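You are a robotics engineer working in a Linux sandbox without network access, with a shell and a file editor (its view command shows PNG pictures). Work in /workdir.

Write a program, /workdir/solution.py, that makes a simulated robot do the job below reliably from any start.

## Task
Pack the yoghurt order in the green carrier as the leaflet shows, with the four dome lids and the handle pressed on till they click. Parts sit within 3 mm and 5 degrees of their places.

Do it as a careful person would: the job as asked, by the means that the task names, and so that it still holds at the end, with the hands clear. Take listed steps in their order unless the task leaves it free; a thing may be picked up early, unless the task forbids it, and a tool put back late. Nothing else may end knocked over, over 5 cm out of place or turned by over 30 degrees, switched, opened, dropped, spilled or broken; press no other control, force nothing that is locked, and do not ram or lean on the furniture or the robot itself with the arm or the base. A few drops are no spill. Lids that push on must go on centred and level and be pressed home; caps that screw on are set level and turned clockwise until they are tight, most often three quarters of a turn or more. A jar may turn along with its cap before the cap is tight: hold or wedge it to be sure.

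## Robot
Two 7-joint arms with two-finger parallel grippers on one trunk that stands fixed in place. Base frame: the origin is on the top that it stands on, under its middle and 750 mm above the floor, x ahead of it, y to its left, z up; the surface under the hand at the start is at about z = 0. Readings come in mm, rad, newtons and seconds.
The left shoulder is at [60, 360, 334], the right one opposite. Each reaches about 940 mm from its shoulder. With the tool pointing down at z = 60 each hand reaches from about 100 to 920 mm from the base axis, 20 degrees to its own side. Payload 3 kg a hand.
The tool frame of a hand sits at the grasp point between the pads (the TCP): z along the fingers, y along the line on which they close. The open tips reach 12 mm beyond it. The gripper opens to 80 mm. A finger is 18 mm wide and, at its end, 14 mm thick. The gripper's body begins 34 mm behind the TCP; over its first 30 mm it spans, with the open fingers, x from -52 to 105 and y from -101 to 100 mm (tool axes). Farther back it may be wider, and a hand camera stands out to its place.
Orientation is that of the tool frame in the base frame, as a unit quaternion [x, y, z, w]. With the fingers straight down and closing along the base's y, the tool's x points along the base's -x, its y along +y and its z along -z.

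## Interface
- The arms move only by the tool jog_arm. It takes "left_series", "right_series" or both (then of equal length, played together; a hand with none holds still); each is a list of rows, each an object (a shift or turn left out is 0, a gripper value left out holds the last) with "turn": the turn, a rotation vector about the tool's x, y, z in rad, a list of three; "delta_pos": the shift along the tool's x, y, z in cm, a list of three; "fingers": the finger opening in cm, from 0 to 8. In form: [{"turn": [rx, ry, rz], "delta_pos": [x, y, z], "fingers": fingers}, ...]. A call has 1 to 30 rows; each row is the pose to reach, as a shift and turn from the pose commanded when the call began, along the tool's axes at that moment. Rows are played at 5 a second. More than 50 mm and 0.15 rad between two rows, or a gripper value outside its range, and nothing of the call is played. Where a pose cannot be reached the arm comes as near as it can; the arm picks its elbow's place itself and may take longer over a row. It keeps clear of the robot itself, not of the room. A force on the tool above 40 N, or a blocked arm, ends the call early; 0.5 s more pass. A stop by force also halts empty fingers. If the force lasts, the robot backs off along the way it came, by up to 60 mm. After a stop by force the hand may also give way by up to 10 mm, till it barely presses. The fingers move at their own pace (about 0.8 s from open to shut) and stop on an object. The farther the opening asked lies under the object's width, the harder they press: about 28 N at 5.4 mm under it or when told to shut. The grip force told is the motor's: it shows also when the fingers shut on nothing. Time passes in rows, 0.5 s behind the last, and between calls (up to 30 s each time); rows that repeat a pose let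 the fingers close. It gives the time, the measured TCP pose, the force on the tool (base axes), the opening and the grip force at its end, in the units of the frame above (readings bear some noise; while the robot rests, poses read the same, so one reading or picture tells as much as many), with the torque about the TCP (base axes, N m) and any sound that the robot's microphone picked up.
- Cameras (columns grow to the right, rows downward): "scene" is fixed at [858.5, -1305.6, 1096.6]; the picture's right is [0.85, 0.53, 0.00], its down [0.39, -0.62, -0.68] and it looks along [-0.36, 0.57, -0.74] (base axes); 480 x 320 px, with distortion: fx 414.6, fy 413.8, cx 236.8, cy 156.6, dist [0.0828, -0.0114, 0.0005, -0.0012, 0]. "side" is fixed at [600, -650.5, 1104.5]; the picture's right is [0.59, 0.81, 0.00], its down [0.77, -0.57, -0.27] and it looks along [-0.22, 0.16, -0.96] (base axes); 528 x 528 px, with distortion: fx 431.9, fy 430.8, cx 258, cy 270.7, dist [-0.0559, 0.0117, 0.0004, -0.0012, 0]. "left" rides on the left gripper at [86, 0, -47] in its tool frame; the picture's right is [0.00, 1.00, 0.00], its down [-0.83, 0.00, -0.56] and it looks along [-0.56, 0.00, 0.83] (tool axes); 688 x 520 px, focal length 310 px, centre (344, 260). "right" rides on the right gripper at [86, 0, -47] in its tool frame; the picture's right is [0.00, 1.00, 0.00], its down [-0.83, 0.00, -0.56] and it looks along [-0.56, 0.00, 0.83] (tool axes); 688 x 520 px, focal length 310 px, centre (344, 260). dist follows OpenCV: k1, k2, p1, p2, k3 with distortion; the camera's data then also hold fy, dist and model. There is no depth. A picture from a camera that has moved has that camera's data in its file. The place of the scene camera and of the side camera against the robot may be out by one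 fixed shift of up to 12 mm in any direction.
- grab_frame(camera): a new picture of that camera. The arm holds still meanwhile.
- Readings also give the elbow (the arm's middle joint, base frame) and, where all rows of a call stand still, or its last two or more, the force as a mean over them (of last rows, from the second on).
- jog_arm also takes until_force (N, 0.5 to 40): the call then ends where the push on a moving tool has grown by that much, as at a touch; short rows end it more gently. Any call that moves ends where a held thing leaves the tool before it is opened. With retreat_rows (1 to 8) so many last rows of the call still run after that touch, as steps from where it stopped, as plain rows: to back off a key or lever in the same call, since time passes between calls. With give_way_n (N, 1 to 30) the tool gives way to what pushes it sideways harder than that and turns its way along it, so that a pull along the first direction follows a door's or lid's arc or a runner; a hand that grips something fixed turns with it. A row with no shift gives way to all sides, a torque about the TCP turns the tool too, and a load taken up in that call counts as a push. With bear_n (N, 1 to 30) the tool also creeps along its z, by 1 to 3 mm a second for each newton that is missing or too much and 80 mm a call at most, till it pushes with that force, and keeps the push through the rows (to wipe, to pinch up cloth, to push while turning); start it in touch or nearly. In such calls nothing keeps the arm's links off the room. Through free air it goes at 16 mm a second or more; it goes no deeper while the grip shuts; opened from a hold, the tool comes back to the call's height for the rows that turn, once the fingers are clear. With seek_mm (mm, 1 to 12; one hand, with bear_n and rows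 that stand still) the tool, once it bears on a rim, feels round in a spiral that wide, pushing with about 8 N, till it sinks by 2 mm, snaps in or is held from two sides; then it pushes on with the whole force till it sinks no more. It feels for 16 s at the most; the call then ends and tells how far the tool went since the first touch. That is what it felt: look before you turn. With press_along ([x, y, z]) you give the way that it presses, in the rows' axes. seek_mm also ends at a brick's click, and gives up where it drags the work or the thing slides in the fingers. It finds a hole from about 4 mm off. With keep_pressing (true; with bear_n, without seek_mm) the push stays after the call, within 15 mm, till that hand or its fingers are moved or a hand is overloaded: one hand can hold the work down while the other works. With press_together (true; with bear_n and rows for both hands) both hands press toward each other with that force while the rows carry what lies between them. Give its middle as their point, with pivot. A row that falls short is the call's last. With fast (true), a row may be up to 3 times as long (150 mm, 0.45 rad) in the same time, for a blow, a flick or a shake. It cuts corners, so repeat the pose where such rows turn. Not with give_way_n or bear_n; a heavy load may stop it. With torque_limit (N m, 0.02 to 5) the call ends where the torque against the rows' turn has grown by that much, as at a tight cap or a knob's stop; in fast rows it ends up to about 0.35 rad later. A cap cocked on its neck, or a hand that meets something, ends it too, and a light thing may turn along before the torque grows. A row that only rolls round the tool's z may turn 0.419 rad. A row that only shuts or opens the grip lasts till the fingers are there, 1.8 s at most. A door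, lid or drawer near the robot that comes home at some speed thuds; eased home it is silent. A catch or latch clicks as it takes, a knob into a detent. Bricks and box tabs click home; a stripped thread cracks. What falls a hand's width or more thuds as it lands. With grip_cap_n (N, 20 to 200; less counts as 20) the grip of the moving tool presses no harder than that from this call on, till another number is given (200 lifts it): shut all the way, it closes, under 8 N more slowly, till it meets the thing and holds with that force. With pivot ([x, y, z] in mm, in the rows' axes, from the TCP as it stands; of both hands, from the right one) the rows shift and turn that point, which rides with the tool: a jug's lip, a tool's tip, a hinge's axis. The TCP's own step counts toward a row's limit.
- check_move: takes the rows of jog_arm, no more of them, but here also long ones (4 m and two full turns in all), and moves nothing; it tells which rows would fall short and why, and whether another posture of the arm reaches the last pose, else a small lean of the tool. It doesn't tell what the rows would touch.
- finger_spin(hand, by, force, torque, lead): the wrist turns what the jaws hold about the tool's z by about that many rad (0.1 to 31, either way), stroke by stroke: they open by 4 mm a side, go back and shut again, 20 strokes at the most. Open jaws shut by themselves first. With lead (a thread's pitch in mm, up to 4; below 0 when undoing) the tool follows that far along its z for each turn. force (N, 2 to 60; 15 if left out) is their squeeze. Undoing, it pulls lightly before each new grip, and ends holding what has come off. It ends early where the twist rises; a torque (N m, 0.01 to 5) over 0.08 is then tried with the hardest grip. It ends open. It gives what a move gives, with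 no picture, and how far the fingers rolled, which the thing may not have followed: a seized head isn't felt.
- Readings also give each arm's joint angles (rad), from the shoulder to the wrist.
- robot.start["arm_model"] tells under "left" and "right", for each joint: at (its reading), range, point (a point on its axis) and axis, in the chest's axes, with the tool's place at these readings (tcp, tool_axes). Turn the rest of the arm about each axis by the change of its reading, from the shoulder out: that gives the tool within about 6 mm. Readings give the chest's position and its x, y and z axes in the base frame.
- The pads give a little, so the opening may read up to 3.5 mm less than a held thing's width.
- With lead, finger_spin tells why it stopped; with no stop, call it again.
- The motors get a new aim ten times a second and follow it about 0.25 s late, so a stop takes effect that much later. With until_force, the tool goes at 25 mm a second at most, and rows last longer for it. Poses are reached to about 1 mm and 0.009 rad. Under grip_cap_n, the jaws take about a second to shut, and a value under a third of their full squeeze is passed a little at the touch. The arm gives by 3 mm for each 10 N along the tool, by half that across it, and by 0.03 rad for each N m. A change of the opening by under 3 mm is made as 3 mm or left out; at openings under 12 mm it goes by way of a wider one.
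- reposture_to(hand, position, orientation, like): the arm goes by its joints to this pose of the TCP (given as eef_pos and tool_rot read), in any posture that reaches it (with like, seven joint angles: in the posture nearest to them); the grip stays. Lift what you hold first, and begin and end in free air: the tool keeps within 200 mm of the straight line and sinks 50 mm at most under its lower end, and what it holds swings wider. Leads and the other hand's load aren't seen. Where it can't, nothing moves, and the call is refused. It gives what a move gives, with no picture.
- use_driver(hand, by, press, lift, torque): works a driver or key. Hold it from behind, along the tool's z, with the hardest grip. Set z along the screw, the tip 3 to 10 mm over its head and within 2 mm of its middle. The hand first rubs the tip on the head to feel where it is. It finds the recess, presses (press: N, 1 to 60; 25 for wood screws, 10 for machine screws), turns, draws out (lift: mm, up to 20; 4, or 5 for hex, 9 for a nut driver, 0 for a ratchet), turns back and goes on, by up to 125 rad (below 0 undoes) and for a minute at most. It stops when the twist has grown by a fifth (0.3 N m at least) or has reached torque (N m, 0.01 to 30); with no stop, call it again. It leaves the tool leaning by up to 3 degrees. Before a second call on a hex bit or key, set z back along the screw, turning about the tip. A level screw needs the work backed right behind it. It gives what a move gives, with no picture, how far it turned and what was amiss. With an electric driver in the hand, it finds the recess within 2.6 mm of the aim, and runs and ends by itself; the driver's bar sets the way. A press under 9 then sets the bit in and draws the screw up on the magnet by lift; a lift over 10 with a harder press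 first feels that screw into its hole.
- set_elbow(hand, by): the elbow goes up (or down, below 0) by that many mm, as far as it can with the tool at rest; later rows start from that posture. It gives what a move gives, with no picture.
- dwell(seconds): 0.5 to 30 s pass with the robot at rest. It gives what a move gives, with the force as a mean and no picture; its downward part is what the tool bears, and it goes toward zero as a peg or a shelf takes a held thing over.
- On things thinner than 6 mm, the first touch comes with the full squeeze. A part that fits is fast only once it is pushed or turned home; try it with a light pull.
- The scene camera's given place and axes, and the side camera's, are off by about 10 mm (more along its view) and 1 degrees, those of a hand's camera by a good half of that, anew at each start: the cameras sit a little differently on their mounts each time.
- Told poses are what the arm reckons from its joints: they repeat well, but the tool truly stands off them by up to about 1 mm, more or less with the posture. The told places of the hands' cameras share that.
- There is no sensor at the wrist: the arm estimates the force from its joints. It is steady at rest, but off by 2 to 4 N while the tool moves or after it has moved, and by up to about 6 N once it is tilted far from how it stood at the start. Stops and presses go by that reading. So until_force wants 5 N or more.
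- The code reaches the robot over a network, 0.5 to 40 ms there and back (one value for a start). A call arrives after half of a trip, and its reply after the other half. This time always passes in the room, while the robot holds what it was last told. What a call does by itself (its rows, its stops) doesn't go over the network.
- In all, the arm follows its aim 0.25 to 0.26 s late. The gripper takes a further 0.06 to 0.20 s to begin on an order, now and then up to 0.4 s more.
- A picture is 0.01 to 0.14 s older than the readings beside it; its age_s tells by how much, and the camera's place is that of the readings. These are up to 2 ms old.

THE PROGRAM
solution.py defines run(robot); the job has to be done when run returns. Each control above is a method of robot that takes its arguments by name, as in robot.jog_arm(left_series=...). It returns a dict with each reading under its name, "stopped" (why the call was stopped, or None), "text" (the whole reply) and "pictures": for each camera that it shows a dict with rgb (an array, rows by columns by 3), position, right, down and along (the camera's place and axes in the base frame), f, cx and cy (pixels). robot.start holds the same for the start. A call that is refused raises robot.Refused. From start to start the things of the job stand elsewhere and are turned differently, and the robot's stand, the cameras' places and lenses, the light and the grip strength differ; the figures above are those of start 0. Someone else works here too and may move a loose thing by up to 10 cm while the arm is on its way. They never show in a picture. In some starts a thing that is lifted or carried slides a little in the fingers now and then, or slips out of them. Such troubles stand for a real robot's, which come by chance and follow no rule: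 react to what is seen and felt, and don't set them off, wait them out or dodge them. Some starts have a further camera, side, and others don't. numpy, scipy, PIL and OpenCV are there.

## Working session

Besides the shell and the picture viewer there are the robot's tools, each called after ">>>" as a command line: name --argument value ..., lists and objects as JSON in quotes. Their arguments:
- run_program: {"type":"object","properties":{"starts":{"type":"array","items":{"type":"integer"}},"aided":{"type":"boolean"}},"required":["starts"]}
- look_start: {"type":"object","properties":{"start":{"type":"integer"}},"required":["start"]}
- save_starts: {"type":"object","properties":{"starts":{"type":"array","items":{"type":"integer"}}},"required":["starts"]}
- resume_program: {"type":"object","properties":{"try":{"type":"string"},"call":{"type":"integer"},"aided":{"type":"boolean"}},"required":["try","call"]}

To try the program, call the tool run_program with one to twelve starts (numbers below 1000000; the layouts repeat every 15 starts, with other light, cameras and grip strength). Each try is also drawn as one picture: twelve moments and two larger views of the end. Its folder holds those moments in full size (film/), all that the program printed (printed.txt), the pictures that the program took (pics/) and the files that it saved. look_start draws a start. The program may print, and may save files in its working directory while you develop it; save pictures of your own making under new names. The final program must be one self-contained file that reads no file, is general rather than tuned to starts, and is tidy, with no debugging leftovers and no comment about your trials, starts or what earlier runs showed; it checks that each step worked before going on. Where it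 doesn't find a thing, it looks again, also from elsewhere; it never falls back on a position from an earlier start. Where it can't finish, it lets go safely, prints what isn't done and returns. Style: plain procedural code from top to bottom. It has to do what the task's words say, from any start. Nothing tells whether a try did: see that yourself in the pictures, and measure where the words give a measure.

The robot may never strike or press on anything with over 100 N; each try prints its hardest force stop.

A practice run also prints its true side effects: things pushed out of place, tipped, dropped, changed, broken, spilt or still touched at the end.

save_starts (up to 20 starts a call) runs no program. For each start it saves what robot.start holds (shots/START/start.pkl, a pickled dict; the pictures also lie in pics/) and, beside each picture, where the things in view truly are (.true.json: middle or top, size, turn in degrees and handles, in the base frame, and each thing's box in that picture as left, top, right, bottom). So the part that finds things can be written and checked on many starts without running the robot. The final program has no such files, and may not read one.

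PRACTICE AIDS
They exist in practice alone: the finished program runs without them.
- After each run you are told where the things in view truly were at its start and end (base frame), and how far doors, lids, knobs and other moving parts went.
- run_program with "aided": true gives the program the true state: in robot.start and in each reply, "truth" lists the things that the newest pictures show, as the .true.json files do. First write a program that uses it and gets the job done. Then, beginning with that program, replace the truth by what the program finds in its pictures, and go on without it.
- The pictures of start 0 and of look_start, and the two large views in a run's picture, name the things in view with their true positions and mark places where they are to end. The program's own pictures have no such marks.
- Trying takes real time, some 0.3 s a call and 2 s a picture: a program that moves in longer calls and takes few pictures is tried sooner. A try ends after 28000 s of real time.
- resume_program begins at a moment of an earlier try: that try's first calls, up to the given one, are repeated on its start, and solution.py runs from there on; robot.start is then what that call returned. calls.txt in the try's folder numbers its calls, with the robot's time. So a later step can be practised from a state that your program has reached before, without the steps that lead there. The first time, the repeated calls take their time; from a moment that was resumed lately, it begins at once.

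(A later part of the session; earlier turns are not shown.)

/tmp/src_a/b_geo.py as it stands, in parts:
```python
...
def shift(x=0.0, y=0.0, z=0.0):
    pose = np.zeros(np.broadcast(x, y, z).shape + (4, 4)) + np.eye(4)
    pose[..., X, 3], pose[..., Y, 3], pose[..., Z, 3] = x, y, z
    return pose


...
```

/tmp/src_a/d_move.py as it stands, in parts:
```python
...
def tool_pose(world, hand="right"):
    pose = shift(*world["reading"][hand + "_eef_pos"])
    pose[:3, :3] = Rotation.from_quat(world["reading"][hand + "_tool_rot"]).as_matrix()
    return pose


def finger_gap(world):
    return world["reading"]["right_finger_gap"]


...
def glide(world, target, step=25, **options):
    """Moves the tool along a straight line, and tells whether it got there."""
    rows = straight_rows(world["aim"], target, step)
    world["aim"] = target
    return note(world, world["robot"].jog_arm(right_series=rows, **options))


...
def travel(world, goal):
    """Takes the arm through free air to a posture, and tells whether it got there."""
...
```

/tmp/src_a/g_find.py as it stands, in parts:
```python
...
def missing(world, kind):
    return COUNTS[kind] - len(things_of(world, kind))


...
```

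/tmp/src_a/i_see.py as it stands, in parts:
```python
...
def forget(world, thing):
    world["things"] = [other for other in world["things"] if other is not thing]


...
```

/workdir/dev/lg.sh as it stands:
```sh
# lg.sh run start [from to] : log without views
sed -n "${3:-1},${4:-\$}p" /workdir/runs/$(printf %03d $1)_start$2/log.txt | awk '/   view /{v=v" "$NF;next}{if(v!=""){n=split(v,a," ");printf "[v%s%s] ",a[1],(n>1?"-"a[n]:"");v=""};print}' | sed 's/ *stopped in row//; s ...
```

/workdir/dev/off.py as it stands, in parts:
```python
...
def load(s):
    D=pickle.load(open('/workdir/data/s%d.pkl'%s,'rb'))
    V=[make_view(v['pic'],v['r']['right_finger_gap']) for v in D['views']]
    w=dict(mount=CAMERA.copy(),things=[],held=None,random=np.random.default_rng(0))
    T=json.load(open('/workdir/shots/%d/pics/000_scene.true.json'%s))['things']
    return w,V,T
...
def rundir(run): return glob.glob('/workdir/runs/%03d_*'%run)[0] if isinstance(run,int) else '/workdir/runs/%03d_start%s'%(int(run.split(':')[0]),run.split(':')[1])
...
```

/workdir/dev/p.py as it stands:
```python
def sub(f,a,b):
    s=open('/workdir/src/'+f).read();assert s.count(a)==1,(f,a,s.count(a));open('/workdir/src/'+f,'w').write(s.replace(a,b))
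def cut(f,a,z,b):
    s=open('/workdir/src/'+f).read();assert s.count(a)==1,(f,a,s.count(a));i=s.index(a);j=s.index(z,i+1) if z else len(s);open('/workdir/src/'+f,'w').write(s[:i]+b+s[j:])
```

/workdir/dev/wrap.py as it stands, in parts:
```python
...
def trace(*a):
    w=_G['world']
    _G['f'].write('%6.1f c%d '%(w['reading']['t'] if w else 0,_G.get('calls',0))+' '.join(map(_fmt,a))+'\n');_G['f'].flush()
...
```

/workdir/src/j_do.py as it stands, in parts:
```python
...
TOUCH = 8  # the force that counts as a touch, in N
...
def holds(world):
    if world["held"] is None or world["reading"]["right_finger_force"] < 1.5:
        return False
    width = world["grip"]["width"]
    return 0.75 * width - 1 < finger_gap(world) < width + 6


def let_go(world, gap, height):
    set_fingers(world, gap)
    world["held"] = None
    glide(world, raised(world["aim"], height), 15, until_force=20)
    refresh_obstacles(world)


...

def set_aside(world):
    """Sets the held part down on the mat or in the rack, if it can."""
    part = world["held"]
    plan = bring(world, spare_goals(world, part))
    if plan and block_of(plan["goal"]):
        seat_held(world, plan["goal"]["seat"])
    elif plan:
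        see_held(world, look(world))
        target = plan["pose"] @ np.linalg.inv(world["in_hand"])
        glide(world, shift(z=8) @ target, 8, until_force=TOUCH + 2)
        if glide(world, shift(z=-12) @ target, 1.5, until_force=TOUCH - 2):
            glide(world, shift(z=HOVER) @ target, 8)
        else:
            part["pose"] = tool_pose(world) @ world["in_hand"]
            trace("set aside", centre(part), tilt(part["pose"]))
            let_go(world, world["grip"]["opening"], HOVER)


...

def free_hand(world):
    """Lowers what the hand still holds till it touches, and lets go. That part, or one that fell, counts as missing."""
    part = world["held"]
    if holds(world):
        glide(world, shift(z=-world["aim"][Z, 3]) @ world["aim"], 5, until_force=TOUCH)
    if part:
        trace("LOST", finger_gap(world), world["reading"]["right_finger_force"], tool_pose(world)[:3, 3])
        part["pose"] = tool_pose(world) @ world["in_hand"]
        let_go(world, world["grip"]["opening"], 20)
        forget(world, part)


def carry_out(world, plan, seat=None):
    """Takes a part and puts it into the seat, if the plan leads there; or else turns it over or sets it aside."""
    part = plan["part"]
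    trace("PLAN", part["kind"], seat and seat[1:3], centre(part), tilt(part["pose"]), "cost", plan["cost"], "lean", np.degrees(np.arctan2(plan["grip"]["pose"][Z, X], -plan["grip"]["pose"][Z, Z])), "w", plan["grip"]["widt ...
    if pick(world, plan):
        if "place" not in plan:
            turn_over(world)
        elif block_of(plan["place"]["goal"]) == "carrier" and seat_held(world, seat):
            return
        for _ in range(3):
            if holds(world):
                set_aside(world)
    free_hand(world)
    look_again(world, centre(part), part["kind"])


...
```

```bash
cd /workdir && cat dev/t70.py; cat dev/wrap.py; sed -n 1,200p src/c_arm.py
```

```text
exec(open('dev/off.py').read())
# truth of a kind over time, printed when it changes
run,kind=sys.argv[1:3];last={}
for f in sorted(glob.glob(rundir(run)+'/v*.pkl')):
    d=pickle.load(open(f,'rb'));T=[(tuple(int(x) for x in a['centre']),a['tilt']) for a in d['truth'] or [] if a['name']==NAME[kind]]
    new=[t for t in T if not any(norm(np.subtract(t[0],o[0]))<4 and abs(t[1]-o[1])<5 for o in last)]
    if new and d['state']['held'] is None: print(f[-7:-4],'c%d'%d['call'],new,end='; ');last=list(last)+new
print()


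# ======== dev wrapper
import pickle as _pk, time as _tm, traceback as _tb
_G = dict(world=None, n=0, f=None, minx=999, t0=_tm.time(), truth=[])
_NAME={'pot':'yoghurt pot','berry':'berry tub','granola':'granola tub','honey':'honey portion','lid':'dome lid','spoon':'birch spoon','carrier':'pot carrier'}
np.set_printoptions(precision=1, suppress=True, linewidth=200)
def _fmt(a):
    if isinstance(a,(float,np.floating)): return '%.2f'%a
    return str(a).replace("np.float64","")
def trace(*a):
    w=_G['world']
    _G['f'].write('%6.1f c%d '%(w['reading']['t'] if w else 0,_G.get('calls',0))+' '.join(map(_fmt,a))+'\n');_G['f'].flush()
def turned(a,b,part):
    c=np.r_[0,0,HEIGHTS[part['kind']]/2,1]
    return (a@c-b@c)[:3],np.degrees(Rotation.from_matrix(a[:3,:3]@b[:3,:3].T).as_rotvec())
def truth(world,t):
    T=[a for a in _G['truth'] or [] if a['name']==_NAME.get(t['kind'])]
    if not T: return ''
    a=min(T,key=lambda a:norm(centre(t)-a['centre']));d=centre(t)-a['centre']
    return 'err %s tilt %s'%(d,a.get('tilt')) if norm(d)<25 else ''
_note=note
def note(world,reply):
    _G['world']=world;_G['calls']=_G.get('calls',0)+1
    want=world['aim'];ok=_note(world,reply)
    _G['minx']=min(_G['minx'],reply['right_elbow'][0])
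    if 'left the tool' in str(reply['stopped']) or 'thud' in str(reply.get('heard')): trace('SLIP',world['held'] and world['held']['kind'],tool_pose(world)[:3,3],finger_gap(world))
    if not ok or reply.get('heard'): trace('   !',reply['stopped'] and reply['stopped'].replace('(right hand): the force on the tool changed by as much as was asked','FORCE').split('; the comm')[0][:90],reply.get('heard'),between(want,tool_pose(world))[0],np.array(reply['right_joint angles']) if not reply['stopped'] else '')
    return ok
def grab(world):
    r=world['robot'].grab_frame(camera='right');_G['truth']=r.get('truth');_G['calls']=_G.get('calls',0)+1
    p=r['pictures']['right'];n=_G['n'];_G['n']+=1
    _pk.dump(dict(pic=dict(p,rgb=cv2.imencode('.png',p['rgb'])[1]),gap=finger_gap(world),truth=r.get('truth'),state={k:v for k,v in world.items() if k not in ('robot','reading','cloud','tree','random')},q=world['reading']['right_joint angles'],call=_G['calls']),open('v%03d.pkl'%n,'wb'))
    trace('   view',n)
    return p
_find_way=find_way
def find_way(world,goal,straight):
    way=_find_way(world,goal,straight)
    if way is None: trace('   NO WAY',np.array(world['reading']['right_joint angles']),goal)
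    return way
_run=run
def run(robot):
    _G['f']=open('log.txt','w')
    try: _run(robot)
    except Exception:
        print(_tb.format_exc()[-900:]);trace(_tb.format_exc())
    print('t %.0f real %.0f views %d elbow %.0f'%(_G['world']['reading']['t'],_tm.time()-_G['t0'],_G['n'],_G['minx']))
_swing=swing
def swing(world,joints):
    try: return _swing(world,joints)
    except world['robot'].Refused as e:
        trace('   REFUSED',str(e)[:260],np.array(world['reading']['right_joint angles']),joints);raise
# ---------------------------------------------------------------- the arm and its clearance

SHOULDER, LEFT_SHOULDER = np.array([[60.0, -360.0, 334.0], [60.0, 360.0, 334.0]])
JOINT_LOW = np.array([-2.862, -1.728, -2.862, 0.105, -2.862, -0.576, -3.648])
JOINT_HIGH = np.array([2.862, 1.728, 2.862, 3.037, 2.862, 3.124, 2.077])
LEFT_REST = np.array([0, -0.35, 0, 2.35, 0, np.pi - 2, 0])
WRIST_ROLLS = np.linspace(-3.5, 1.95, 130)
ELBOW_LEAST_X, ELBOW_LEAST_Z = -100.0, 440.0  # a wall stands behind the arm, and the leaflet beside it
SELF_MARGIN = 40  # the robot keeps this far from itself
CAMERA = np.array([[0, -0.827, -0.562, 85.8], [1, 0, 0, 0], [0, -0.562, 0.827, -47.4], [0, 0, 0, 1]])


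def arm_frames(joints):
    """Frames of the upper arm, the elbow, the wrist and the tool."""
    q = np.moveaxis(joints, -1, 0)
    upper = shift(*SHOULDER) @ turn(Z, q[0]) @ turn(Y, q[1]) @ turn(Z, q[2])
    elbow = upper @ shift(82.5, 0, 316) @ turn(Y, q[3])
    wrist = elbow @ shift(-82.5, 0, 384) @ turn(Z, q[4]) @ turn(Y, q[5])
    return upper, elbow, wrist, wrist @ shift(-88, 0, 207) @ turn(Z, q[6])


def postures(tool):
    """Joint angles that reach a tool pose, four for each wrist roll; NaN where there are none."""
    wrist = tool[..., None, :, :] @ turn(Z, -WRIST_ROLLS) @ shift(88, 0, -207)
    axes, reach = wrist[..., :3, :3], wrist[..., :3, 3] - SHOULDER
    seen = np.einsum("...ij,...i->...j", axes, reach)
    upper, fore = np.hypot(82.5, 316), np.hypot(82.5, 384)
    found = []
    with np.errstate(invalid="ignore", divide="ignore"):
        inner = np.arccos((upper ** 2 + fore ** 2 - norm(reach) ** 2) / (2 * upper * fore))
        q4 = np.pi + np.arctan(82.5 / 316) + np.arctan(82.5 / 384) - inner
        across = 82.5 * np.cos(q4) - 316 * np.sin(q4) - 82.5
        along = 82.5 * np.sin(q4) + 316 * np.cos(q4) + 384
        for side in (1, -1):
            bend = np.arccos(along / np.hypot(seen[..., X], seen[..., Z]))
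            q6 = (np.arctan2(-seen[..., X], seen[..., Z]) + side * bend + 2) % (2 * np.pi) - 2
            ahead = np.cos(q6) * seen[..., X] + np.sin(q6) * seen[..., Z]
            q5 = -np.arctan2(seen[..., Y] / across, ahead / across)
            m = axes @ (turn(Y, -q6) @ turn(Z, -q5) @ turn(Y, -q4))[..., :3, :3]
            for s in (1, -1):
                q1 = np.arctan2(s * m[..., Y, Z], s * m[..., X, Z])
                q3 = np.arctan2(s * m[..., Z, Y], -s * m[..., Z, X])
                q2 = s * np.arccos(m[..., Z, Z])
                found.append(np.stack([q1, q2, q3, q4, q5, q6, WRIST_ROLLS + 0 * q4], -1))
    return np.concatenate(found, -2)


def joint_room(joints):
    return np.nan_to_num(np.minimum(joints - JOINT_LOW, JOINT_HIGH - joints), nan=-1.0)


def arm_room(world, joints):
    """How far the arm's links stay from the wall, the table, the things and the robot itself."""
    upper, elbow, wrist, tool = arm_frames(joints)
    upper_end = (upper @ shift(z=316))[..., :3, 3]
    wall = np.minimum(upper_end[..., X], elbow[..., X, 3]) - ELBOW_LEAST_X
    moving = np.concatenate([
        carried(elbow, np.array([[-82.5, 0, 200], [-82.5, 0, 290]])),
        carried(wrist, np.array([[0, 0, 0], [-88, 0, -25], [-88, 0, 60.0]])),
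        carried(tool, np.array([[0, 65, -68], [0, -65, -68], [85, 0, -72], [0, 0, -15.0]]))], -2)
    radii = np.array([62, 70, 62, 52, 55, 42, 42, 32, 35])
    posts = np.array([[60, -360, z] for z in (40, 110, 180, 260, 334)]
                     + [[0, 0, z] for z in range(40, 800, 60)], float)
    housing = carried(shift(*SHOULDER) @ turn(Z, joints[..., 0]), np.array([[0, 88, 0], [0, -88, 0.0]]))
    links = np.concatenate([carried(upper, np.array([[0, 0, 90], [0, 0, 180.0]])), housing], -2)
    to_links = norm(moving[..., None, :] - links[..., None, :, :]) - 50
    to_links[..., :2, :2] = np.inf
    own = np.minimum(norm(moving[..., None, :] - posts).min(-1) - 76, to_links.min(-1))
    own -= SELF_MARGIN - 6 * min(world["doubt"], 3)
    things = world["tree"].query(moving[..., :5, :])[0] - radii[:5]
    table = moving[..., :5, Z] - radii[:5] - world["floor"]
    return np.minimum.reduce([wall + 10, upper_end[..., Z] - ELBOW_LEAST_Z + 10,
                              (own - radii).min(-1), things.min(-1), table.min(-1)])


def hand_boxes(gap):
    """The hand as boxes in the tool frame, each from its low to its high corner; fingers first."""
    g = gap / 2
    finger = np.array([[[-9, g, -7], [9, g + 14, 12]], [[-10, g + 2, -16], [10, g + 19, -7]],
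                       [[-11, g + 6, -36], [11, g + 27, -16]]])
    body = np.array([[[-22, -96, -50], [22, 96, -34]], [[-29, -103, -105], [29, 103, -44]],
                     [[-53, -19, -105], [-28, 19, -44]], [[28, -24, -105], [106, 24, -46]]])
    return np.concatenate([finger, finger * [1, -1, 1], body])


def box_corners(boxes):
    picks = grid([0, 1], [0, 1], [0, 1])
    return boxes[:, picks, [X, Y, Z]]


def hand_room(tools, boxes, cloud, floor):
    """For each tool pose, how far the boxes stay from the points of a cloud and from the floor."""
    middles, halves = boxes.mean(1), np.abs(boxes[:, 1] - boxes[:, 0]) / 2
    corners = box_corners(boxes).reshape(-1, 3)
    low, high = corners.min(0) - 30, corners.max(0) + 30
    room = []
    for tool in tools.reshape(-1, 4, 4):
        points = (cloud - tool[:3, 3]) @ tool[:3, :3]
        points = points[((points > low) & (points < high)).all(1)]
        beyond = np.abs(points[:, None] - middles) - halves
        gaps = norm(np.maximum(beyond, 0)) + np.minimum(beyond.max(-1), 0)
        room.append(min(gaps.min(initial=30), carried(tool, corners)[:, Z].min() - floor))
    return np.reshape(room, tools.shape[:-2])


def best_posture(world, tools):
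    """A posture at the first tool pose from which the others can be reached, and its cost."""
    joints = postures(tools)
    room = joint_room(joints)
    margin = np.minimum(room[0].min(-1), room[:, :, 3:].min((0, 2)))
    usable = np.flatnonzero(margin > 0.05)
    if len(usable) == 0:
        return None, np.inf
    joints, margin = joints[:, usable], margin[usable]
    clear = arm_room(world, joints).min(0)
    cost = (40 * np.maximum(0.25 - margin, 0) ** 2 / 0.25 + np.maximum(50 - clear, 0) / 20
            + 6 * (np.abs(joints[0, :, 4]) > 1.7) + np.abs(joints[0]) @ [0.1, 0, 0.35, 0, 0.9, 0, 0]
            + np.abs(joints[0] - world["reading"]["right_joint angles"]).sum(-1) / 10
            + sum(8 * (norm(joints[0] - other) < 0.5) for other in world["refused"]))
    cost[clear < 10] = np.inf
    return joints[0, np.argmin(cost)], cost.min()


def way_is_clear(world, start, end):
    """Whether the arm can go straight from one posture to another, the tool staying fairly level."""
    share = np.linspace(0, 1, int(np.abs(end - start).max() / 0.04) + 3)[:, None]
    joints = start + share * (end - start)
    tools = arm_frames(joints)[3]
    path = tools[:, :3, 3]
    leans = 180 - tilt(tools)
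    if (norm(path - path[0] - share * (path[-1] - path[0])).max() > 130
            or path[:, Z].min() < min(path[0, Z], path[-1, Z]) - 35
            or leans.max() > max(leans[0], leans[-1], 40) + 10):
        return False
    arm = arm_room(world, joints)
    if arm.min() < min(arm[0], arm[-1], 20) - 5:
        return False
    hand = moving_room(world, tools, world["floor"])
    ease = np.minimum(norm(path - path[0]) / 8 + hand[0], norm(path - path[-1]) / 8 + hand[-1]) - 3
    return (hand >= np.minimum(ease, 15)).all()


def find_way(world, goal, straight):
    """Postures to pass through to the goal posture, or None; the straight way only if that is allowed.

    Ways are grown from both ends till two of them meet.
    """
    start = np.array(world["reading"]["right_joint angles"])
    if straight and way_is_clear(world, start, goal):
        return [goal]
    trees = [[start]], [[goal]]
    for attempt in range(500):
        ends = [tree[world["random"].integers(len(tree))][-1] for tree in trees]
        via = random_posture(world, *ends, min(0.4 + attempt / 60, 1.5))
        if via is None:
            continue
        links = [next((way + [via] for way in sorted(tree, key=lambda way: norm(way[-1] - via) + len(way) / 3)[:3]
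                       if way_is_clear(world, way[-1], via)), None) for tree in trees]
        if all(links):
            return shortened(world, links[0] + links[1][-2::-1], straight)
        for tree, link in zip(trees, links):
            tree += [link] if link else []
    return None


def shortened(world, way, straight):
    """The way after its start, without the postures that can be left out."""
    for i in range(len(way) - 2, 0, -1):
        if (straight or len(way) > 3) and way_is_clear(world, way[i - 1], way[i + 1]):
            del way[i]
    return way[1:]


def random_posture(world, start, goal, spread):
    """A posture in free air somewhere above the way between two others, or None."""
    random = world["random"]
    middle = start + random.uniform(0, 1) * (goal - start)
    tool = arm_frames(middle)[3]
    tool[Z, 3] = np.clip(tool[Z, 3], arm_frames(np.array([start, goal]))[3][:, Z, 3].min(), 350)
    lift = [30, 0, 60, 0, 0, 0] + random.normal(0, [40, 40, 35, 0.12, 0.12, 0.25])
    tool = stepped(tool, spread * lift)
    joints = postures(tool)
    joints = joints[joint_room(joints).min(-1) > 0.06]
    joints = joints[arm_room(world, joints) > 20]
    if len(joints) == 0 or moving_room(world, tool, world["floor"]) < 20:
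        return None
    return joints[np.argmin(norm(joints - middle))]
```

```bash
cd /workdir && W=200 sh dev/lg.sh 33 223 60 100; python3 dev/t70.py 33 223 carrier 2>&1 | head -20; python3 dev/t70.py 33 226 carrier 2>&1 | head -20;  W=200 sh dev/lg.sh 33 217 38 60
```

```text
 135.8 c72 in hand err [0.3 1.4 -0.9] tilt 87
 140.7 c74 ! 7 FORCE None [-6.9 -0.2 -10.8] 
 140.7 c74 set aside [487.9 -156.1 34.9] 84.23
[v29-31] 153.8 c83 ARRANGE [160.4 -542.3 21.3]
 153.8 c83 PLAN pot None [487. -155. 35.9] 82.67 cost 26.44 lean 105.00 w 54 drop 0 False
[v32] 169.5 c86 see 0.59 154 [-0.2 0.3 -1.5] 81.11 err [-0.2 1.3 1.3] tilt 82
[v33] 171.4 c88 see 0.53 153 [-0. 0.4 -0. ] 81.20 err [-0.2 1.7 1.3] tilt 82
 175.2 c90 gripped 48.30 18.80
 177.0 c91 lifted 48.30 18.60
[v34] 177.0 c92 held 0.26 0.51 134 [-2.2 0.2 -0. ] [-0.2 -0.8 0.7] 48.30 18.60 err [0.4 1.1 0.6] tilt 82 
 177.0 c92 in hand err [0.4 1.1 0.6] tilt 82
 177.0 c92 bring ((18.7), 0, array([0.2, 0.5, -1.1, 2.7, -2.8, -0.5, 1.9]))
 181.2 c94 REFUSED it found no way there; nothing moved [0.3 0.2 -0.5 2.4 -1.1 0.5 1.1] [0.6 0.3 -1.4 2.6 -2.4 -0.4 1.7]
[v35] 187.1 c97 held 0.51 0.54 134 [-0.1 -0.1 0.1] [-0. 0.2 0.1] 48.30 18.70 err [0.4 1.2 1. ] tilt 83 
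 187.1 c97 in hand err [0.4 1.2 1. ] tilt 83
 192.0 c99 ! 7 FORCE None [4.2 -0.1 -12. ] 
 192.0 c99 set aside [131.5 -540.1 25.7] 82.93
[v36-38] 214.6 c109 cands carrier [(0.62, 278, -486, 25, 0)]
 214.6 c109 carrier 0.62 836 [-39.9 -31.3 0. ]
[v39] 218.8 c111 AFRESH
Traceback (most recent call last):
  File "/workdir/dev/t70.py", line 4, in <module>
    for f in sorted(glob.glob(rundir(run)+'/v*.pkl')):
                              ~~~~~~^^^^^
  File "<string>", line 45, in rundir
IndexError: list index out of range
Traceback (most recent call last):
  File "/workdir/dev/t70.py", line 4, in <module>
    for f in sorted(glob.glob(rundir(run)+'/v*.pkl')):
                              ~~~~~~^^^^^
  File "<string>", line 45, in rundir
IndexError: list index out of range
[v20] 91.3 c49 aslant lid [580. -824.8 15. ] 9.35 0.54
 91.3 c49 PLAN pot None [230.5 -618.6 38.4] 0.36 cost 20.98 lean 50.00 w 54 drop 0 False
[v21] 102.8 c52 see 0.70 88 [0.1 0.5 0.8] 1.19 err [-0.5 1.9 1.2] tilt 0
[v22] 104.5 c54 see 0.62 87 [-0.1 0.4 -0.3] 1.92 err [-0.5 2.3 0.9] tilt 0
 108.5 c56 gripped 56.50 20.80
 110.2 c57 lifted 56.50 20.70
[v23] 110.2 c58 held 0.32 0.64 53 [-0.2 0. -0.6] [0.1 -0.2 0.1] 56.50 20.70 err [-0.4 1.9 1.2] tilt 0 
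 110.2 c58 in hand err [-0.4 1.9 1.2] tilt 0
 110.2 c58 bring ((17.5), 0, array([1.8, 0.6, -1.2, 2.7, -0.4, 0.1, 1.8]))
[v24] 117.8 c62 held 0.60 0.62 53 [-0.1 -0.1 0.2] [0.1 -0. 0.2] 56.50 20.70 err [-1.1 1.4 -0.7] tilt 85 
 117.8 c62 in hand err [-1.1 1.4 -0.7] tilt 85
 122.8 c64 ! 8 FORCE None [-6.6 -0. -9. ] 
 122.8 c64 set aside [488.4 -204.3 33.3] 84.21
[v25-27] 136.2 c73 rack 0.75 107 [-5.6 -1.2 0.2]
 136.2 c73 ARRANGE [184.5 -512.9 21.3]
```

```bash
cd /workdir && python3 dev/t70.py 33:223 carrier; python3 dev/t70.py 33:226 carrier; python3 dev/t70.py 33:217 carrier; grep -n "rack\|carrier" runs/033_start217/log.txt | head -12; grep -n " carrier" runs/033_start226/log.txt | head -12; cat dev/t61.py
```

```text
000 c7 [((318, -455, 25), 0)]; 036 c105 [((278, -487, 25), 0)]; 
000 c7 [((361, -510, 25), 0)]; 089 c242 [((368, -513, 25), 0)]; 
000 c7 [((360, -453, 25), 0)]; 
22:  48.9 c40 cands rack [(0.72, 270, -165, 23, 0)]
23:  48.9 c40 cands handle [(0.69, 240, -166, 83, 0, 'rack')]
24:  48.9 c40 cands spoon [(0.54, 301, -188, 63, 0, 'rack'), (0.53, 298, -89, 63, 0, 'rack'), (0.49, 299, -139, 63, 0, 'rack'), (0.48, 302, -238, 63, 0, 'rack')]
59: 136.2 c73 rack 0.75 107 [-5.6 -1.2  0.2]
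79: 171.1 c91 carrier 0.77 264 [-0.5 -0.  -0.2]
80: 171.1 c91 rack 0.84 86 [-0.2  0.3  0. ]
105: 232.7 c132 cands rack [(0.71, 264, -166, 23, 0)]
106: 232.7 c132 cands handle [(0.67, 234, -167, 83, 0, 'rack')]
107: 232.7 c132 cands spoon [(0.52, 294, -191, 63, 0, 'rack'), (0.51, 294, -91, 62, 0, 'rack'), (0.48, 294, -141, 63, 0, 'rack'), (0.47, 295, -241, 63, 0, 'rack')]
138: 302.4 c152 carrier 0.73 127 [-0.   0.  -0.6]
142: 305.4 c154 carrier 0.71 89 [0.3 0.1 0.2]
145: 315.2 c159 carrier 0.77 182 [-0.3 -0.2 -0. ]
45: 105.4 c55 carrier 0.76 1021 [-0.1  0.1 -0.3]
109: 229.3 c113 carrier 0.70 772 [-0.1 -0.2  1. ]
158: 337.3 c169 carrier 0.78 1010 [-0.5  0.3 -0.4]
174: 367.7 c181 carrier 0.66 114 [ 0.2 -0.4  0.4]
178: 370.7 c183 carrier 0.62 92 [-0.1 -0.  -0.2]
181: 379.5 c188 carrier 0.72 167 [0.2 0.  0.1]
197: 394.9 c199 carrier 0.77 195 [ 0.1  0.  -0. ]
201: 398.0 c201 carrier 0.65 121 [-0.  -0.2  0.1]
204: 406.9 c206 carrier 0.76 231 [ 1.3 -0.8 -0.1]
220: 420.6 c217 carrier 0.79 205 [-0.   0.2  0. ]
224: 423.6 c219 carrier 0.71 150 [-0.1 -0.2 -0.1]
230: 429.8 c223 carrier 0.71 152 [ 2. -1.  0.]
exec(open('dev/off.py').read())
ims=[]
for a in sys.argv[1:]:
    run,n=a.split(',');w,v,T=rv(run,int(n));im=draw(w,v,[],1);cv2.putText(im,a,(4,20),0,.7,(255,255,0),2);ims.append(im)
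sheet(ims,2)
```

```bash
cd /workdir && cat src/h_plan.py
```

```text
# ---------------------------------------------------------------- planning grips and ways

# Ways to grip a part: the turn about its axis, how high over its foot the fingertips end, its width
# there, the opening to take it with, and a cost.
GRIPS = {
    "pot": [(0, 35, 54, 76, 0)],
    "berry": [(0, 11, 50, 70, 0)],
    "granola": [(0, 11, 50, 70, 0)],
    "lid": [(0, 10.5, 58, 78, 0)],
    "honey": [(0, 26, 33, 54, 0), (0, 35, 33, 54, 1)],
    "spoon": [(90, 75, 23, 36, 0), (0, 80, 2, 20, 3)],
    "handle": [(0, 118, 4, 24, 0)],
}

# For a part that is upside down: how far past its foot the fingertips end, its width there, and the opening.
FOOT_GRIPS = {"pot": (22, 46, 70), "berry": (14, 57, 76), "granola": (14, 57, 76), "lid": (13, 62, 80),
              "honey": (18, 34, 54)}

# Where on its axis a part that has fallen over may be gripped.
SIDE_LEVELS = {"pot": (44, 30), "honey": (34, 24)}
LYING = {"pot": 84, "honey": 90, "spoon": 90, "handle": 90}  # the tilt at which a part lies

# Where a lying flat part may be pinched, and its width there: the spoon's bowl and the handle's side bars.
PINCHES = {"spoon": [(0, 83, 23)], "handle": [(43, 111, 14), (-43, 111, 14)]}

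# How deep a part goes into its seat, and how far short of that it may be let go.
SEAT_DEPTH = {"pot": 30, "berry": 8, "granola": 8, "lid": 18, "honey": 22, "spoon": 28, "handle": 26}
DROPS = {"pot": (0, 8), "honey": (0, 6, 12, 17, 21), "spoon": (0, 8, 16)}
PINCH_DROPS = {"spoon": (20,)}  # any deeper, the slot may lever it out of the fingertips
HOVER = 60  # how high over its place the hand begins a straight way down
LOOSE = 9  # by how much the fingers open to let go in the carrier


def refresh_obstacles(world):
    world["cloud"] = cloud_of([thing for thing in world["things"] if thing is not world["held"]])
    world["tree"] = cKDTree(world["cloud"])


def cloud_of(things):
    """Points on the things and on the arm's own foot."""
    foot = [circle(*SHOULDER[:2], z, 72, 30)[0] for z in span(0, 260, 16)]
    return np.vstack(foot + [carried(thing["pose"], SURFACES[thing["kind"]]) for thing in things])


def moving_room(world, tools, floor):
    """For each tool pose, how far the hand and what it holds stay from the things and from a floor."""
    room = hand_room(tools, hand_boxes(finger_gap(world)), world["cloud"], floor)
    if world["held"] is None:
        return room
    points = SURFACES[world["held"]["kind"]]
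    box = np.array([[points.min(0), points.max(0)]])
    return np.minimum(room, hand_room(tools @ world["in_hand"], box, world["cloud"], floor))


def spins(kind):
    """The turns about its own axis after which a part looks the same."""
    return turn(Z, np.radians(np.arange(0, 360, 180 if kind in PLATES else 15)))


def side_grip(level, lean, back):
    return shift(z=level) @ pointing_down(0, lean) @ shift(z=-back)


def top_grip(tips, yaw, lean):
    return shift(z=tips + 12 * np.cos(np.radians(lean)) + 9 * abs(np.sin(np.radians(lean)))) @ pointing_down(yaw, lean)


def pinch_grip(x, level, lean):
    """Takes a lying flat part by its edges, with the lowest corner of each fingertip."""
    side, corner = np.sign(lean), 9 * np.sign(90 - abs(lean))
    return shift(x, 3 * side, level) @ pointing_down(90, lean) @ shift(-side * corner, 0, -12)


def is_upside_down(part):
    return part["kind"] in PROFILES and tilt(part["pose"]) > 140


def grips(part):
    """The grips on a part, cheapest first, each with the tool's pose in the part's frame."""
    kind, found = part["kind"], []
    if is_upside_down(part):
        depth, width, opening = FOOT_GRIPS[kind]
        return [dict(pose=turn(X, np.pi) @ top_grip(-depth, 0, lean), width=width, opening=opening, cost=abs(lean) / 20)
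                for lean in (0, 10, -10, 20, -20, 30)]
    for yaw, tips, width, opening, cost in GRIPS[kind]:
        for lean in range(-30, 71, 10):
            hard_to_see = (kind in PLATES and lean > 35) * (12 if yaw == 90 and lean > 45 else 2)
            found.append(dict(pose=top_grip(tips, yaw, lean), width=width, opening=opening,
                              cost=cost + abs(lean - 3) / 20 + hard_to_see))
    if kind in PINCHES and tilt(part["pose"]) > 35:
        found += [dict(pose=pinch_grip(x, level, lean), width=width, opening=width + 10, feels=True,
                       cost=abs(lean) / 10 + 6 * (lean > 0))
                  for x, level, width in PINCHES[kind] for lean in (-30, -40, -50, -65, -90, 65, 90)]
    if kind in SIDE_LEVELS and tilt(part["pose"]) > 35:
        for level, lean, back in grid(SIDE_LEVELS[kind], [-100, -85, -70, -45, -40, 50, 55, 60, 75, 90], [0, 6]):
            found.append(dict(found[0], pose=side_grip(level, lean, back), cost=abs(lean) / 20 + (6 - back) / 12))
        found += [dict(found[0], pose=side_grip(24, lean, 6), opening=found[0]["width"] + 12, cost=6)
                  for lean in (-105, -90, -75, 105, 120, 135)]
    return sorted(found, key=lambda grip: grip["cost"])


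def levelled(part):
    """A part's pose; a round one is turned about its axis till its y is level."""
    pose = part["pose"]
    return pose if part["kind"] in PLATES else pose @ turn(Z, np.arctan2(pose[Z, Y], pose[Z, X]))


def raised(tools, height):
    """Tool poses moved upward, as far as that goes without a shift along the line of closing."""
    up = [0, 0, 1] - tools[..., Z, Y, None] * tools[..., :3, Y]
    return shift(*np.moveaxis(height * up / norm(up)[..., None], -1, 0)) @ tools


def best_reach(world, tools, gap, hover, cloud, floor, limit):
    """Of some tool poses the one best reached from above: its cost, index and hover posture."""
    boxes = hand_boxes(gap)
    lowest = carried(tools, box_corners(boxes).reshape(-1, 3))[..., Z].min(-1)
    cloud = cloud[norm(cloud - tools[0, :3, 3]) < 420]
    best = limit, None, None
    for i in np.flatnonzero((lowest > floor + 1) & (tilt(tools) > 105) & (np.abs(tools[:, Z, Y]) < 0.5)):
        if hand_room(tools[i], boxes, cloud, -np.inf) < 1.5:
            continue
        path = np.array([raised(tools[i], share * hover) for share in (1, 0.5, 0.25, 0.1, 0)])
        joints, cost = best_posture(world, path[[0, -1]])
        if cost < best[0]:
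            room = hand_room(path, boxes, cloud, -np.inf).min()
            cost += max(12 - room, 0) ** 2 / 20 + world["random"].uniform(0, world["doubt"])
            if room > 1.5 and cost < best[0]:
                best = cost, i, joints
    return best


def plan_pick(world, part, grip, limit):
    tools = levelled(part) @ spins(part["kind"]) @ grip["pose"]
    cloud = cloud_of([thing for thing in world["things"] if thing is not part])
    floor = np.clip(carried(part["pose"], SURFACES[part["kind"]])[:, Z].min() + 3, 3, MAT_TOP)
    cost, i, joints = best_reach(world, tools, grip["opening"], HOVER, cloud, floor, limit)
    return None if i is None else dict(cost=cost, part=part, grip=grip, tool=tools[i], joints=joints)


def plan_place(world, part, grip, goals, limit):
    """The best way to bring a part, held like this, to one of the goals."""
    kind, best = part["kind"], None
    for goal in goals:
        block = block_of(goal)
        if block == "carrier" and kind in CLICKING and "feels" in grip:
            continue
        cloud = cloud_of([thing for thing in world["things"] if thing is not part and not (block and (
            thing["kind"] == block or norm(thing["pose"][:2, 3] - goal["poses"][0, :2, 3]) < 10))])
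        floor = MAT_TOP + HEIGHTS.get(block, 0)
        for drop in (PINCH_DROPS if "feels" in grip else DROPS).get(kind, (0,)) if block else (0,):
            poses = shift(z=drop) @ goal["poses"]
            hover = HOVER + (SEAT_DEPTH[kind] - drop if block else 0)
            extra = goal["cost"] + drop / 12 + (drop / 15) ** 2
            if extra < limit:
                cost, i, joints = best_reach(world, poses @ grip["pose"], grip["width"] + LOOSE, hover, cloud, floor,
                                             limit - extra)
                if i is not None:
                    limit = cost + extra
                    best = dict(cost=limit, goal=goal, pose=poses[i], drop=drop, hover=hover, joints=joints)
    return best


def plan_transfer(world, part, goals, limit):
    """The best pick of a part that lets it be brought to one of the goals."""
    best = None
    for grip in grips(part):
        take = grip["cost"] + 1 < limit and plan_pick(world, part, grip, limit - grip["cost"] - 0.5)
        place = take and plan_place(world, part, grip, goals, limit - grip["cost"] - take["cost"])
        if place:
            limit = grip["cost"] + take["cost"] + place["cost"]
            best = dict(take, place=place, cost=limit)
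    return best


def seat_goal(world, kind, seat):
    return dict(seat=seat, poses=seat_pose(world, seat) @ spins(kind), cost=0)


def open_seats(world, seats):
    filled = [thing.get("seat") for thing in world["things"]]
    return [(kind, seat) for kind, seat in seats if seat not in filled]


def off_mat(world, spots):
    """How far places are outside the part of the mat on which things stood at first."""
    return (spots @ world["mat"][:, :2].T + world["mat"][:, 2]).max(1)


def spare_spots(world, part, shoulder):
    """The middles of the roomiest free places on the mat that are handy for an arm."""
    others = cKDTree(cloud_of([thing for thing in world["things"] if thing is not part])[:, :2])
    spots = grid(MAP_X[::8], MAP_Y[::8])
    spots = spots[off_mat(world, spots) < -25]
    room = others.query(spots)[0]
    worth = np.minimum(room, 130) - np.abs(norm(spots - shoulder[:2]) - 480) / 4
    chosen = []
    for i in np.argsort(-worth):
        if room[i] > 50 and all(norm(spots[i] - other) > 70 for other in chosen):
            chosen.append(spots[i])
    return chosen


def spare_goals(world, part):
    """Where a part can be left to be taken again: in the rack, on its foot, or else lying with its top to the arm."""
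    kind = part["kind"]
    goals = [seat_goal(world, kind, seat) for other, seat in open_seats(world, world["slots"]) if other == kind]
    for spot in spare_spots(world, part, SHOULDER)[:3]:
        if kind in PROFILES:
            goals.append(dict(poses=shift(*spot, MAT_TOP) @ spins(kind), cost=0))
        if kind in LYING:
            inward = np.arctan2(SHOULDER[Y] - spot[Y], SHOULDER[X] - spot[X])
            lying = (turn(Y, np.radians(LYING[kind])) @ turn(Z, np.pi / 2 * (kind in PLATES))
                     @ shift(z=-HEIGHTS[kind] / 2))
            level = MAT_TOP - carried(lying, SURFACES[kind])[:, Z].min()
            poses = shift(*spot, level) @ turn(Z, inward + np.radians([0, 30, -30, 60, -60])) @ lying
            righting = dict(pose=pinch_grip(*PINCHES[kind][0][:2], -40) if kind in PLATES
                            else side_grip(SIDE_LEVELS[kind][0], 60, 6), opening=GRIPS[kind][0][3])
            goals += [dict(poses=pose @ turn(Z, [0, np.pi]), cost=15) for pose in poses
                      if plan_pick(world, dict(part, pose=pose), righting, 6)]
    return goals


def plan_drag(world, part):
    """Where to press on a lying part, and the way to draw it that leaves most room round it."""
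    cloud = cloud_of([thing for thing in world["things"] if thing is not part])
    tools = shift(*centre(part)) @ np.array([top_grip(5, *way) for way in grid(range(0, 360, 15), (0, 25, 45))])
    _, i, joints = best_reach(world, tools, 0, HOVER, cloud, 0, 30)
    others, best = cKDTree(cloud[:, :2]), None
    for way in [] if i is None else circle(0, 0, 0, 90, 24)[0]:
        moves = shift(*np.outer(way, [0.15, 0.3, 0.6, 1]))
        points = carried(moves @ part["pose"], SURFACES[part["kind"]])[..., :2]
        worth = others.query(points)[0].min(1).sum() - 3 * max(off_mat(world, points[-1]).max(), 0)
        if (best is None or worth > best["worth"]) and hand_room(moves @ tools[i], hand_boxes(0), cloud, 0).min() > 1.5:
            best = dict(worth=worth, way=way, tool=tools[i], joints=joints)
    return best


def unpacked(world, kind):
    return [thing for thing in things_of(world, kind) if block_of(thing) != "carrier"]


def hemmed_in(world):
    """The loose round parts that will be hard to take once the carrier has filled up to their step."""
    later = dict(world, things=[thing for thing in world["things"] if thing["kind"] not in PROFILES], doubt=0)
    parts = []
    for step in STEPS:
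        later["things"] += [dict(kind=kind, pose=seat_pose(world, seat)) for kind, seat in step]
        refresh_obstacles(later)
        parts += [part for part in world["things"] if part["kind"] in PROFILES and part["kind"] in dict(step)
                  and not any(plan_pick(later, part, grip, 12) for grip in grips(part))]
    return parts


def plan_next(world, kind, seat):
    """The best plan to fill a seat; or else to move a part to where it can be gripped better, or to turn it over."""
    parts = sorted(unpacked(world, kind), key=lambda part: tilt(part["pose"]) > 35)
    best = None
    for part in parts:
        if not is_upside_down(part):
            best = plan_transfer(world, part, [seat_goal(world, kind, seat)], best["cost"] if best else 30) or best
    for part in parts:
        if best is None and is_upside_down(part):
            takes = [plan_pick(world, part, grip, 30) for grip in grips(part)]
            best = min(filter(None, takes), key=lambda take: take["cost"] + take["grip"]["cost"], default=None)
        elif best is None and not block_of(part):
            best = plan_transfer(world, part, spare_goals(world, part), 55)
    return best
```

```bash
cd /workdir && cat > /tmp/q.py <<'E'
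exec(open('dev/off.py').read())
for run,rng in (('33:223',range(24,41)),('33:226',range(64,92))):
    for n in rng:
        d=pickle.load(open(rundir(run)+'/v%03d.pkl'%n,'rb'))
        T=[a for a in d['truth'] or [] if a['name']=='pot carrier']
        if T: print(run,n,'c',d['call'],T[0]['centre'],T[0].get('turn'),T[0].get('yaw'),list(T[0].keys()) if n==rng[0] else '')
E
python3 /tmp/q.py; W=200 sh dev/lg.sh 33 226 195 270
```

```text
33:223 24 c 58 [318.0, -455.0, 25.0] None 90.0 ['name', 'centre', 'size', 'yaw', 'tilt', 'foot_top_z']
33:223 25 c 62 [318.0, -455.0, 25.0] None 90.0 
33:223 26 c 64 [318.0, -455.0, 25.0] None 90.0 
33:223 27 c 68 [318.0, -455.0, 25.0] None 90.0 
33:223 28 c 72 [318.0, -455.0, 25.0] None 90.0 
33:223 29 c 79 [318.0, -455.0, 25.0] None 90.0 
33:223 30 c 81 [318.0, -455.0, 25.0] None 90.0 
33:223 31 c 83 [318.0, -455.0, 25.0] None 90.0 
33:223 32 c 86 [318.0, -455.0, 25.0] None 90.0 
33:223 33 c 88 [318.0, -455.0, 25.0] None 90.0 
33:223 34 c 92 [318.0, -455.0, 25.0] None 90.0 
33:223 35 c 97 [318.0, -455.0, 25.0] None 90.0 
33:223 36 c 105 [278.0, -487.0, 25.0] None 90.0 
33:223 37 c 107 [278.0, -487.0, 25.0] None 90.0 
33:223 38 c 109 [278.0, -487.0, 25.0] None 90.0 
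33:223 39 c 111 [278.0, -487.0, 25.0] None 90.0 
33:223 40 c 113 [278.0, -487.0, 25.0] None 90.0 
33:226 64 c 167 [360.0, -510.0, 25.0] None 94.0 ['name', 'centre', 'size', 'yaw', 'tilt', 'foot_top_z']
33:226 65 c 169 [360.0, -510.0, 25.0] None 94.0 
33:226 66 c 172 [360.0, -510.0, 25.0] None 94.0 
33:226 67 c 174 [360.0, -510.0, 25.0] None 94.0 
33:226 68 c 178 [360.0, -510.0, 25.0] None 94.0 
33:226 69 c 181 [360.0, -510.0, 25.0] None 94.0 
33:226 70 c 183 [360.0, -510.0, 25.0] None 94.0 
33:226 71 c 188 [361.0, -510.0, 25.0] None 94.0 
33:226 72 c 191 [361.0, -510.0, 25.0] None 94.0 
33:226 73 c 193 [361.0, -510.0, 25.0] None 94.0 
33:226 74 c 197 [361.0, -510.0, 25.0] None 94.0 
33:226 75 c 199 [361.0, -510.0, 25.0] None 94.0 
33:226 76 c 201 [361.0, -510.0, 25.0] None 94.0 
33:226 77 c 206 [362.0, -511.0, 25.0] None 95.0 
33:226 78 c 209 [362.0, -511.0, 25.0] None 95.0 
33:226 79 c 211 [362.0, -511.0, 25.0] None 95.0 
33:226 80 c 215 [362.0, -511.0, 25.0] None 95.0 
33:226 81 c 217 [362.0, -511.0, 25.0] None 95.0 
33:226 82 c 219 [362.0, -511.0, 25.0] None 95.0 
33:226 83 c 223 [364.0, -512.0, 25.0] None 94.0 
33:226 84 c 229 [367.0, -512.0, 25.0] None 92.0 
33:226 85 c 231 [367.0, -512.0, 25.0] None 92.0 
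33:226 86 c 233 [367.0, -512.0, 25.0] None 92.0 
33:226 87 c 235 [367.0, -512.0, 25.0] None 92.0 
33:226 88 c 237 [367.0, -512.0, 25.0] None 92.0 
33:226 89 c 242 [368.0, -513.0, 25.0] None 92.0 
33:226 90 c 245 [368.0, -513.0, 25.0] None 92.0 
33:226 91 c 247 [368.0, -513.0, 25.0] None 92.0 
 394.9 c199 held 0.61 0.65 112 [1.2 -0. -1.4] [-0. -0.5 -0. ] 53.30 17.00 err [-0.4 1.4 1.8] tilt 0 
 394.9 c199 in hand err [-0.4 1.4 1.8] tilt 0
 394.9 c199 carrier 0.77 195 [0.1 0. -0. ]
[v76] 398.0 c201 held 0.64 0.64 112 [0.1 0. -0.1] [-0. -0. -0.] 53.30 17.50 err [-1.1 1. 2.6] tilt 0 
 398.0 c201 in hand err [-1.1 1. 2.6] tilt 0
 398.0 c201 carrier 0.65 121 [-0. -0.2 0.1]
 402.0 c203 inserted -0.14 [-0.1, -0.1, -0.2] 53.30
[v77] 406.9 c206 carrier 0.76 231 [1.3 -0.8 -0.1]
 406.9 c206 confirm 0.69 110 [0.2 1.1 1.2] 0.03 err [0.1 0.5 1.2] tilt 0
 406.9 c206 PLAN pot (45, -45) [244.4 -792.8 38. ] 0.47 cost 1.35 lean -0.00 w 54 drop 0 True
[v78] 410.4 c209 see 0.71 145 [-0.6 0.1 0.8] 0.22 err [0.8 1.3 0.8] tilt 0
[v79] 412.1 c211 see 0.64 149 [-0.3 0. -0.2] 0.19 err [0.6 1.3 0.6] tilt 0
 416.1 c213 gripped 53.30 17.00
 417.8 c214 lifted 53.30 17.40
[v80] 417.8 c215 held 0.28 0.62 110 [2.7 0.1 -3.7] [-0.1 0. 0. ] 53.30 17.40 err [0.5 1.1 0.5] tilt 0 
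 417.8 c215 in hand err [0.5 1.1 0.5] tilt 0
 417.8 c215 bring ((0.8), 0, array([-0.2, -0.2, -0.1, 2.8, -0. , 0.5, 0.2]))
[v81] 420.6 c217 held 0.61 0.60 110 [0.1 -0. -0.1] [0. -0. -0.] 53.30 17.20 err [-0.5 0.9 0.2] tilt 0 
 420.6 c217 in hand err [-0.4 0.9 0.1] tilt 0
 420.6 c217 carrier 0.79 205 [-0. 0.2 0. ]
[v82] 423.6 c219 held 0.62 0.63 109 [0.9 -0. -1.2] [0.1 -0.6 -0. ] 53.30 16.90 err [-1.3 1.3 2. ] tilt 0 
 423.6 c219 in hand err [-1.3 1.3 2. ] tilt 0
 423.6 c219 carrier 0.71 150 [-0.1 -0.2 -0.1]
 428.0 c221 ! 14 FORCE None [0.5 -0.3 -5.5] 
 428.0 c221 inserted 5.47 [-1.3, -0.4, -0.6] 53.30
[v83] 429.8 c223 held 0.59 0.60 109 [0.1 -0. -0.1] [0. 0. 0.] 53.30 16.80 err [-1.3 1. 1.7] tilt 1 
 429.8 c223 in hand err [-1.3 1. 1.7] tilt 1
 429.8 c223 carrier 0.71 152 [2. -1. 0.]
 434.3 c225 ! 15 FORCE None [-1.2 0.4 -5.7] 
 434.3 c225 inserted 5.73 [-0.4, -1.2, -0.3] 53.30
[v84-86] 444.9 c233 carrier 0.74 667 [3. -0.5 -0.3]
 444.9 c233 bring ((1.4), 8, array([-0.4, -0.1, 0.1, 2.8, 0. , 0.5, 0.4]))
[v87] 448.4 c235 held 0.56 0.60 109 [-0.9 0. 1.1] [0. 0.6 0. ] 53.30 16.70 err [0.2 0.7 0. ] tilt 1 
 448.4 c235 in hand err [0.2 0.7 0. ] tilt 1
 448.4 c235 carrier 0.76 193 [0.1 -0.2 0.2]
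[v88] 451.5 c237 held 0.61 0.61 110 [-0. -0. 0.] [-0.1 -0. -0. ] 53.30 16.70 err [-0.1 1.1 0.4] tilt 0 
 451.5 c237 in hand err [-0.1 1.1 0.4] tilt 0
 451.5 c237 carrier 0.70 138 [-0.1 0.1 0.1]
 455.6 c239 inserted 0.39 [-0.5, 0.8, -0.5] 53.30
[v89] 460.5 c242 carrier 0.75 185 [1.3 -0.7 0.1]
 460.5 c242 confirm 0.64 116 [0.2 1.1 1.5] 0.38 err [0.3 1.7 1.5] tilt 0
 460.5 c242 PLAN pot (-45, -45) [489.2 -592.6 33.9] 83.53 cost 8.79 lean 70.00 w 54 drop 0 False
[v90] 468.0 c245 see 0.61 114 [-0.2 -0.6 -0.1] 82.98 err [-0. 0.8 0.8] tilt 82
[v91] 469.8 c247 see 0.57 93 [-0.3 0.3 -0.9] 82.98 err [-0.3 1.1 -0.1] tilt 82
 473.8 c249 gripped 56.10 21.50
 475.4 c250 lifted 56.10 20.60
[v92] 475.4 c251 held 0.20 0.39 64 [-0.9 -0.4 -1.2] [-0. -1. -0.] 56.10 20.60 err [3.6 0.1 -1.5] tilt 82 
 475.4 c251 in hand err [3.6 0.1 -1.5] tilt 82
 475.4 c251 bring ((1.1), 0, array([0.3, 0.9, -0.1, 1.5, 0. , 2. , -0. ]))
[v93] 482.8 c255 held 0.41 0.71 53 [3.4 0.5 -3. ] [0. 1.5 0. ] 56.10 20.40 err [0.7 1.5 0.9] tilt 2 
 482.8 c255 in hand err [0.7 1.5 0.9] tilt 2
 488.0 c257 ! 5 FORCE None [15.8 -0.2 -6. ] 
 488.0 c257 set aside [504.2 -252.2 42.9] 0.22
[v94-96] 498.6 c265 rack 0.80 103 [0.4 -0.2 0. ]
 498.6 c265 PLAN pot (-45, -45) [501.7 -252.8 39.9] 0.52 cost 0.81 lean -0.00 w 54 drop 0 True
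```

```bash
cd /workdir && cat dev/p.py && python3 - <<'E'
exec(open('/workdir/dev/p.py').read())
cut('j_do','def free_hand(world):','def carry_out(','''def free_hand(world):
    """Lowers what the hand still holds till it touches, and lets go. That part, or one that fell, counts as missing."""
    part = world["held"]
    if part and not holds(world):
        print(f"The {part['kind']} has slipped out of the fingers.")
    for _ in range(12):
        if not holds(world) or not glide(world, shift(z=-40) @ world["aim"], 1.5, until_force=TOUCH):
            break
    if part:
        trace("LOST", finger_gap(world), world["reading"]["right_finger_force"], tool_pose(world)[:3, 3], world["reading"]["right_contact_force"])
        part["pose"] = tool_pose(world) @ world["in_hand"]
        let_go(world, world["grip"]["opening"], 20)
        forget(world, part)


''')
sub('j_do','''                set_aside(world)
    free_hand(world)
''','''                set_aside(world)
        if holds(world):
            travel(world, plan["joints"])  # back over the place where it was taken
    free_hand(world)
''')
E
sed -n '/^def free_hand/,/^def transfer/p' src/j_do.py | cut -c1-150; sh dev/build.sh dev/x7.py
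```

```text
def sub(f,a,b):
    s=open('/workdir/src/'+f).read();assert s.count(a)==1,(f,a,s.count(a));open('/workdir/src/'+f,'w').write(s.replace(a,b))
def cut(f,a,z,b):
    s=open('/workdir/src/'+f).read();assert s.count(a)==1,(f,a,s.count(a));i=s.index(a);j=s.index(z,i+1) if z else len(s);open('/workdir/src/'+f,'w').write(s[:i]+b+s[j:])
def free_hand(world):
    """Lowers what the hand still holds till it touches, and lets go. That part, or one that fell, counts as missing."""
    part = world["held"]
    if holds(world):
        glide(world, shift(z=-world["aim"][Z, 3]) @ world["aim"], 5, until_force=TOUCH)
    if part:
        trace("LOST", finger_gap(world), world["reading"]["right_finger_force"], tool_pose(world)[:3, 3])
        part["pose"] = tool_pose(world) @ world["in_hand"]
        let_go(world, world["grip"]["opening"], 20)
        forget(world, part)


def carry_out(world, plan, seat=None):
    """Takes a part and puts it into the seat, if the plan leads there; or else turns it over or sets it aside."""
    part = plan["part"]
    trace("PLAN", part["kind"], seat and seat[1:3], centre(part), tilt(part["pose"]), "cost", plan["cost"], "lean", np.degrees(np.arctan2(plan["grip"]
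    if pick(world, plan):
        if "place" not in plan:
            turn_over(world)
        elif block_of(plan["place"]["goal"]) == "carrier" and seat_held(world, seat):
            return
        for _ in range(3):
            if holds(world):
                set_aside(world)
    free_hand(world)
    look_again(world, centre(part), part["kind"])


def transfer(world, kind, seat):Traceback (most recent call last):
  File "<stdin>", line 2, in <module>
  File "<string>", line 4, in cut
FileNotFoundError: [Errno 2] No such file or directory: '/workdir/src/j_do'
```

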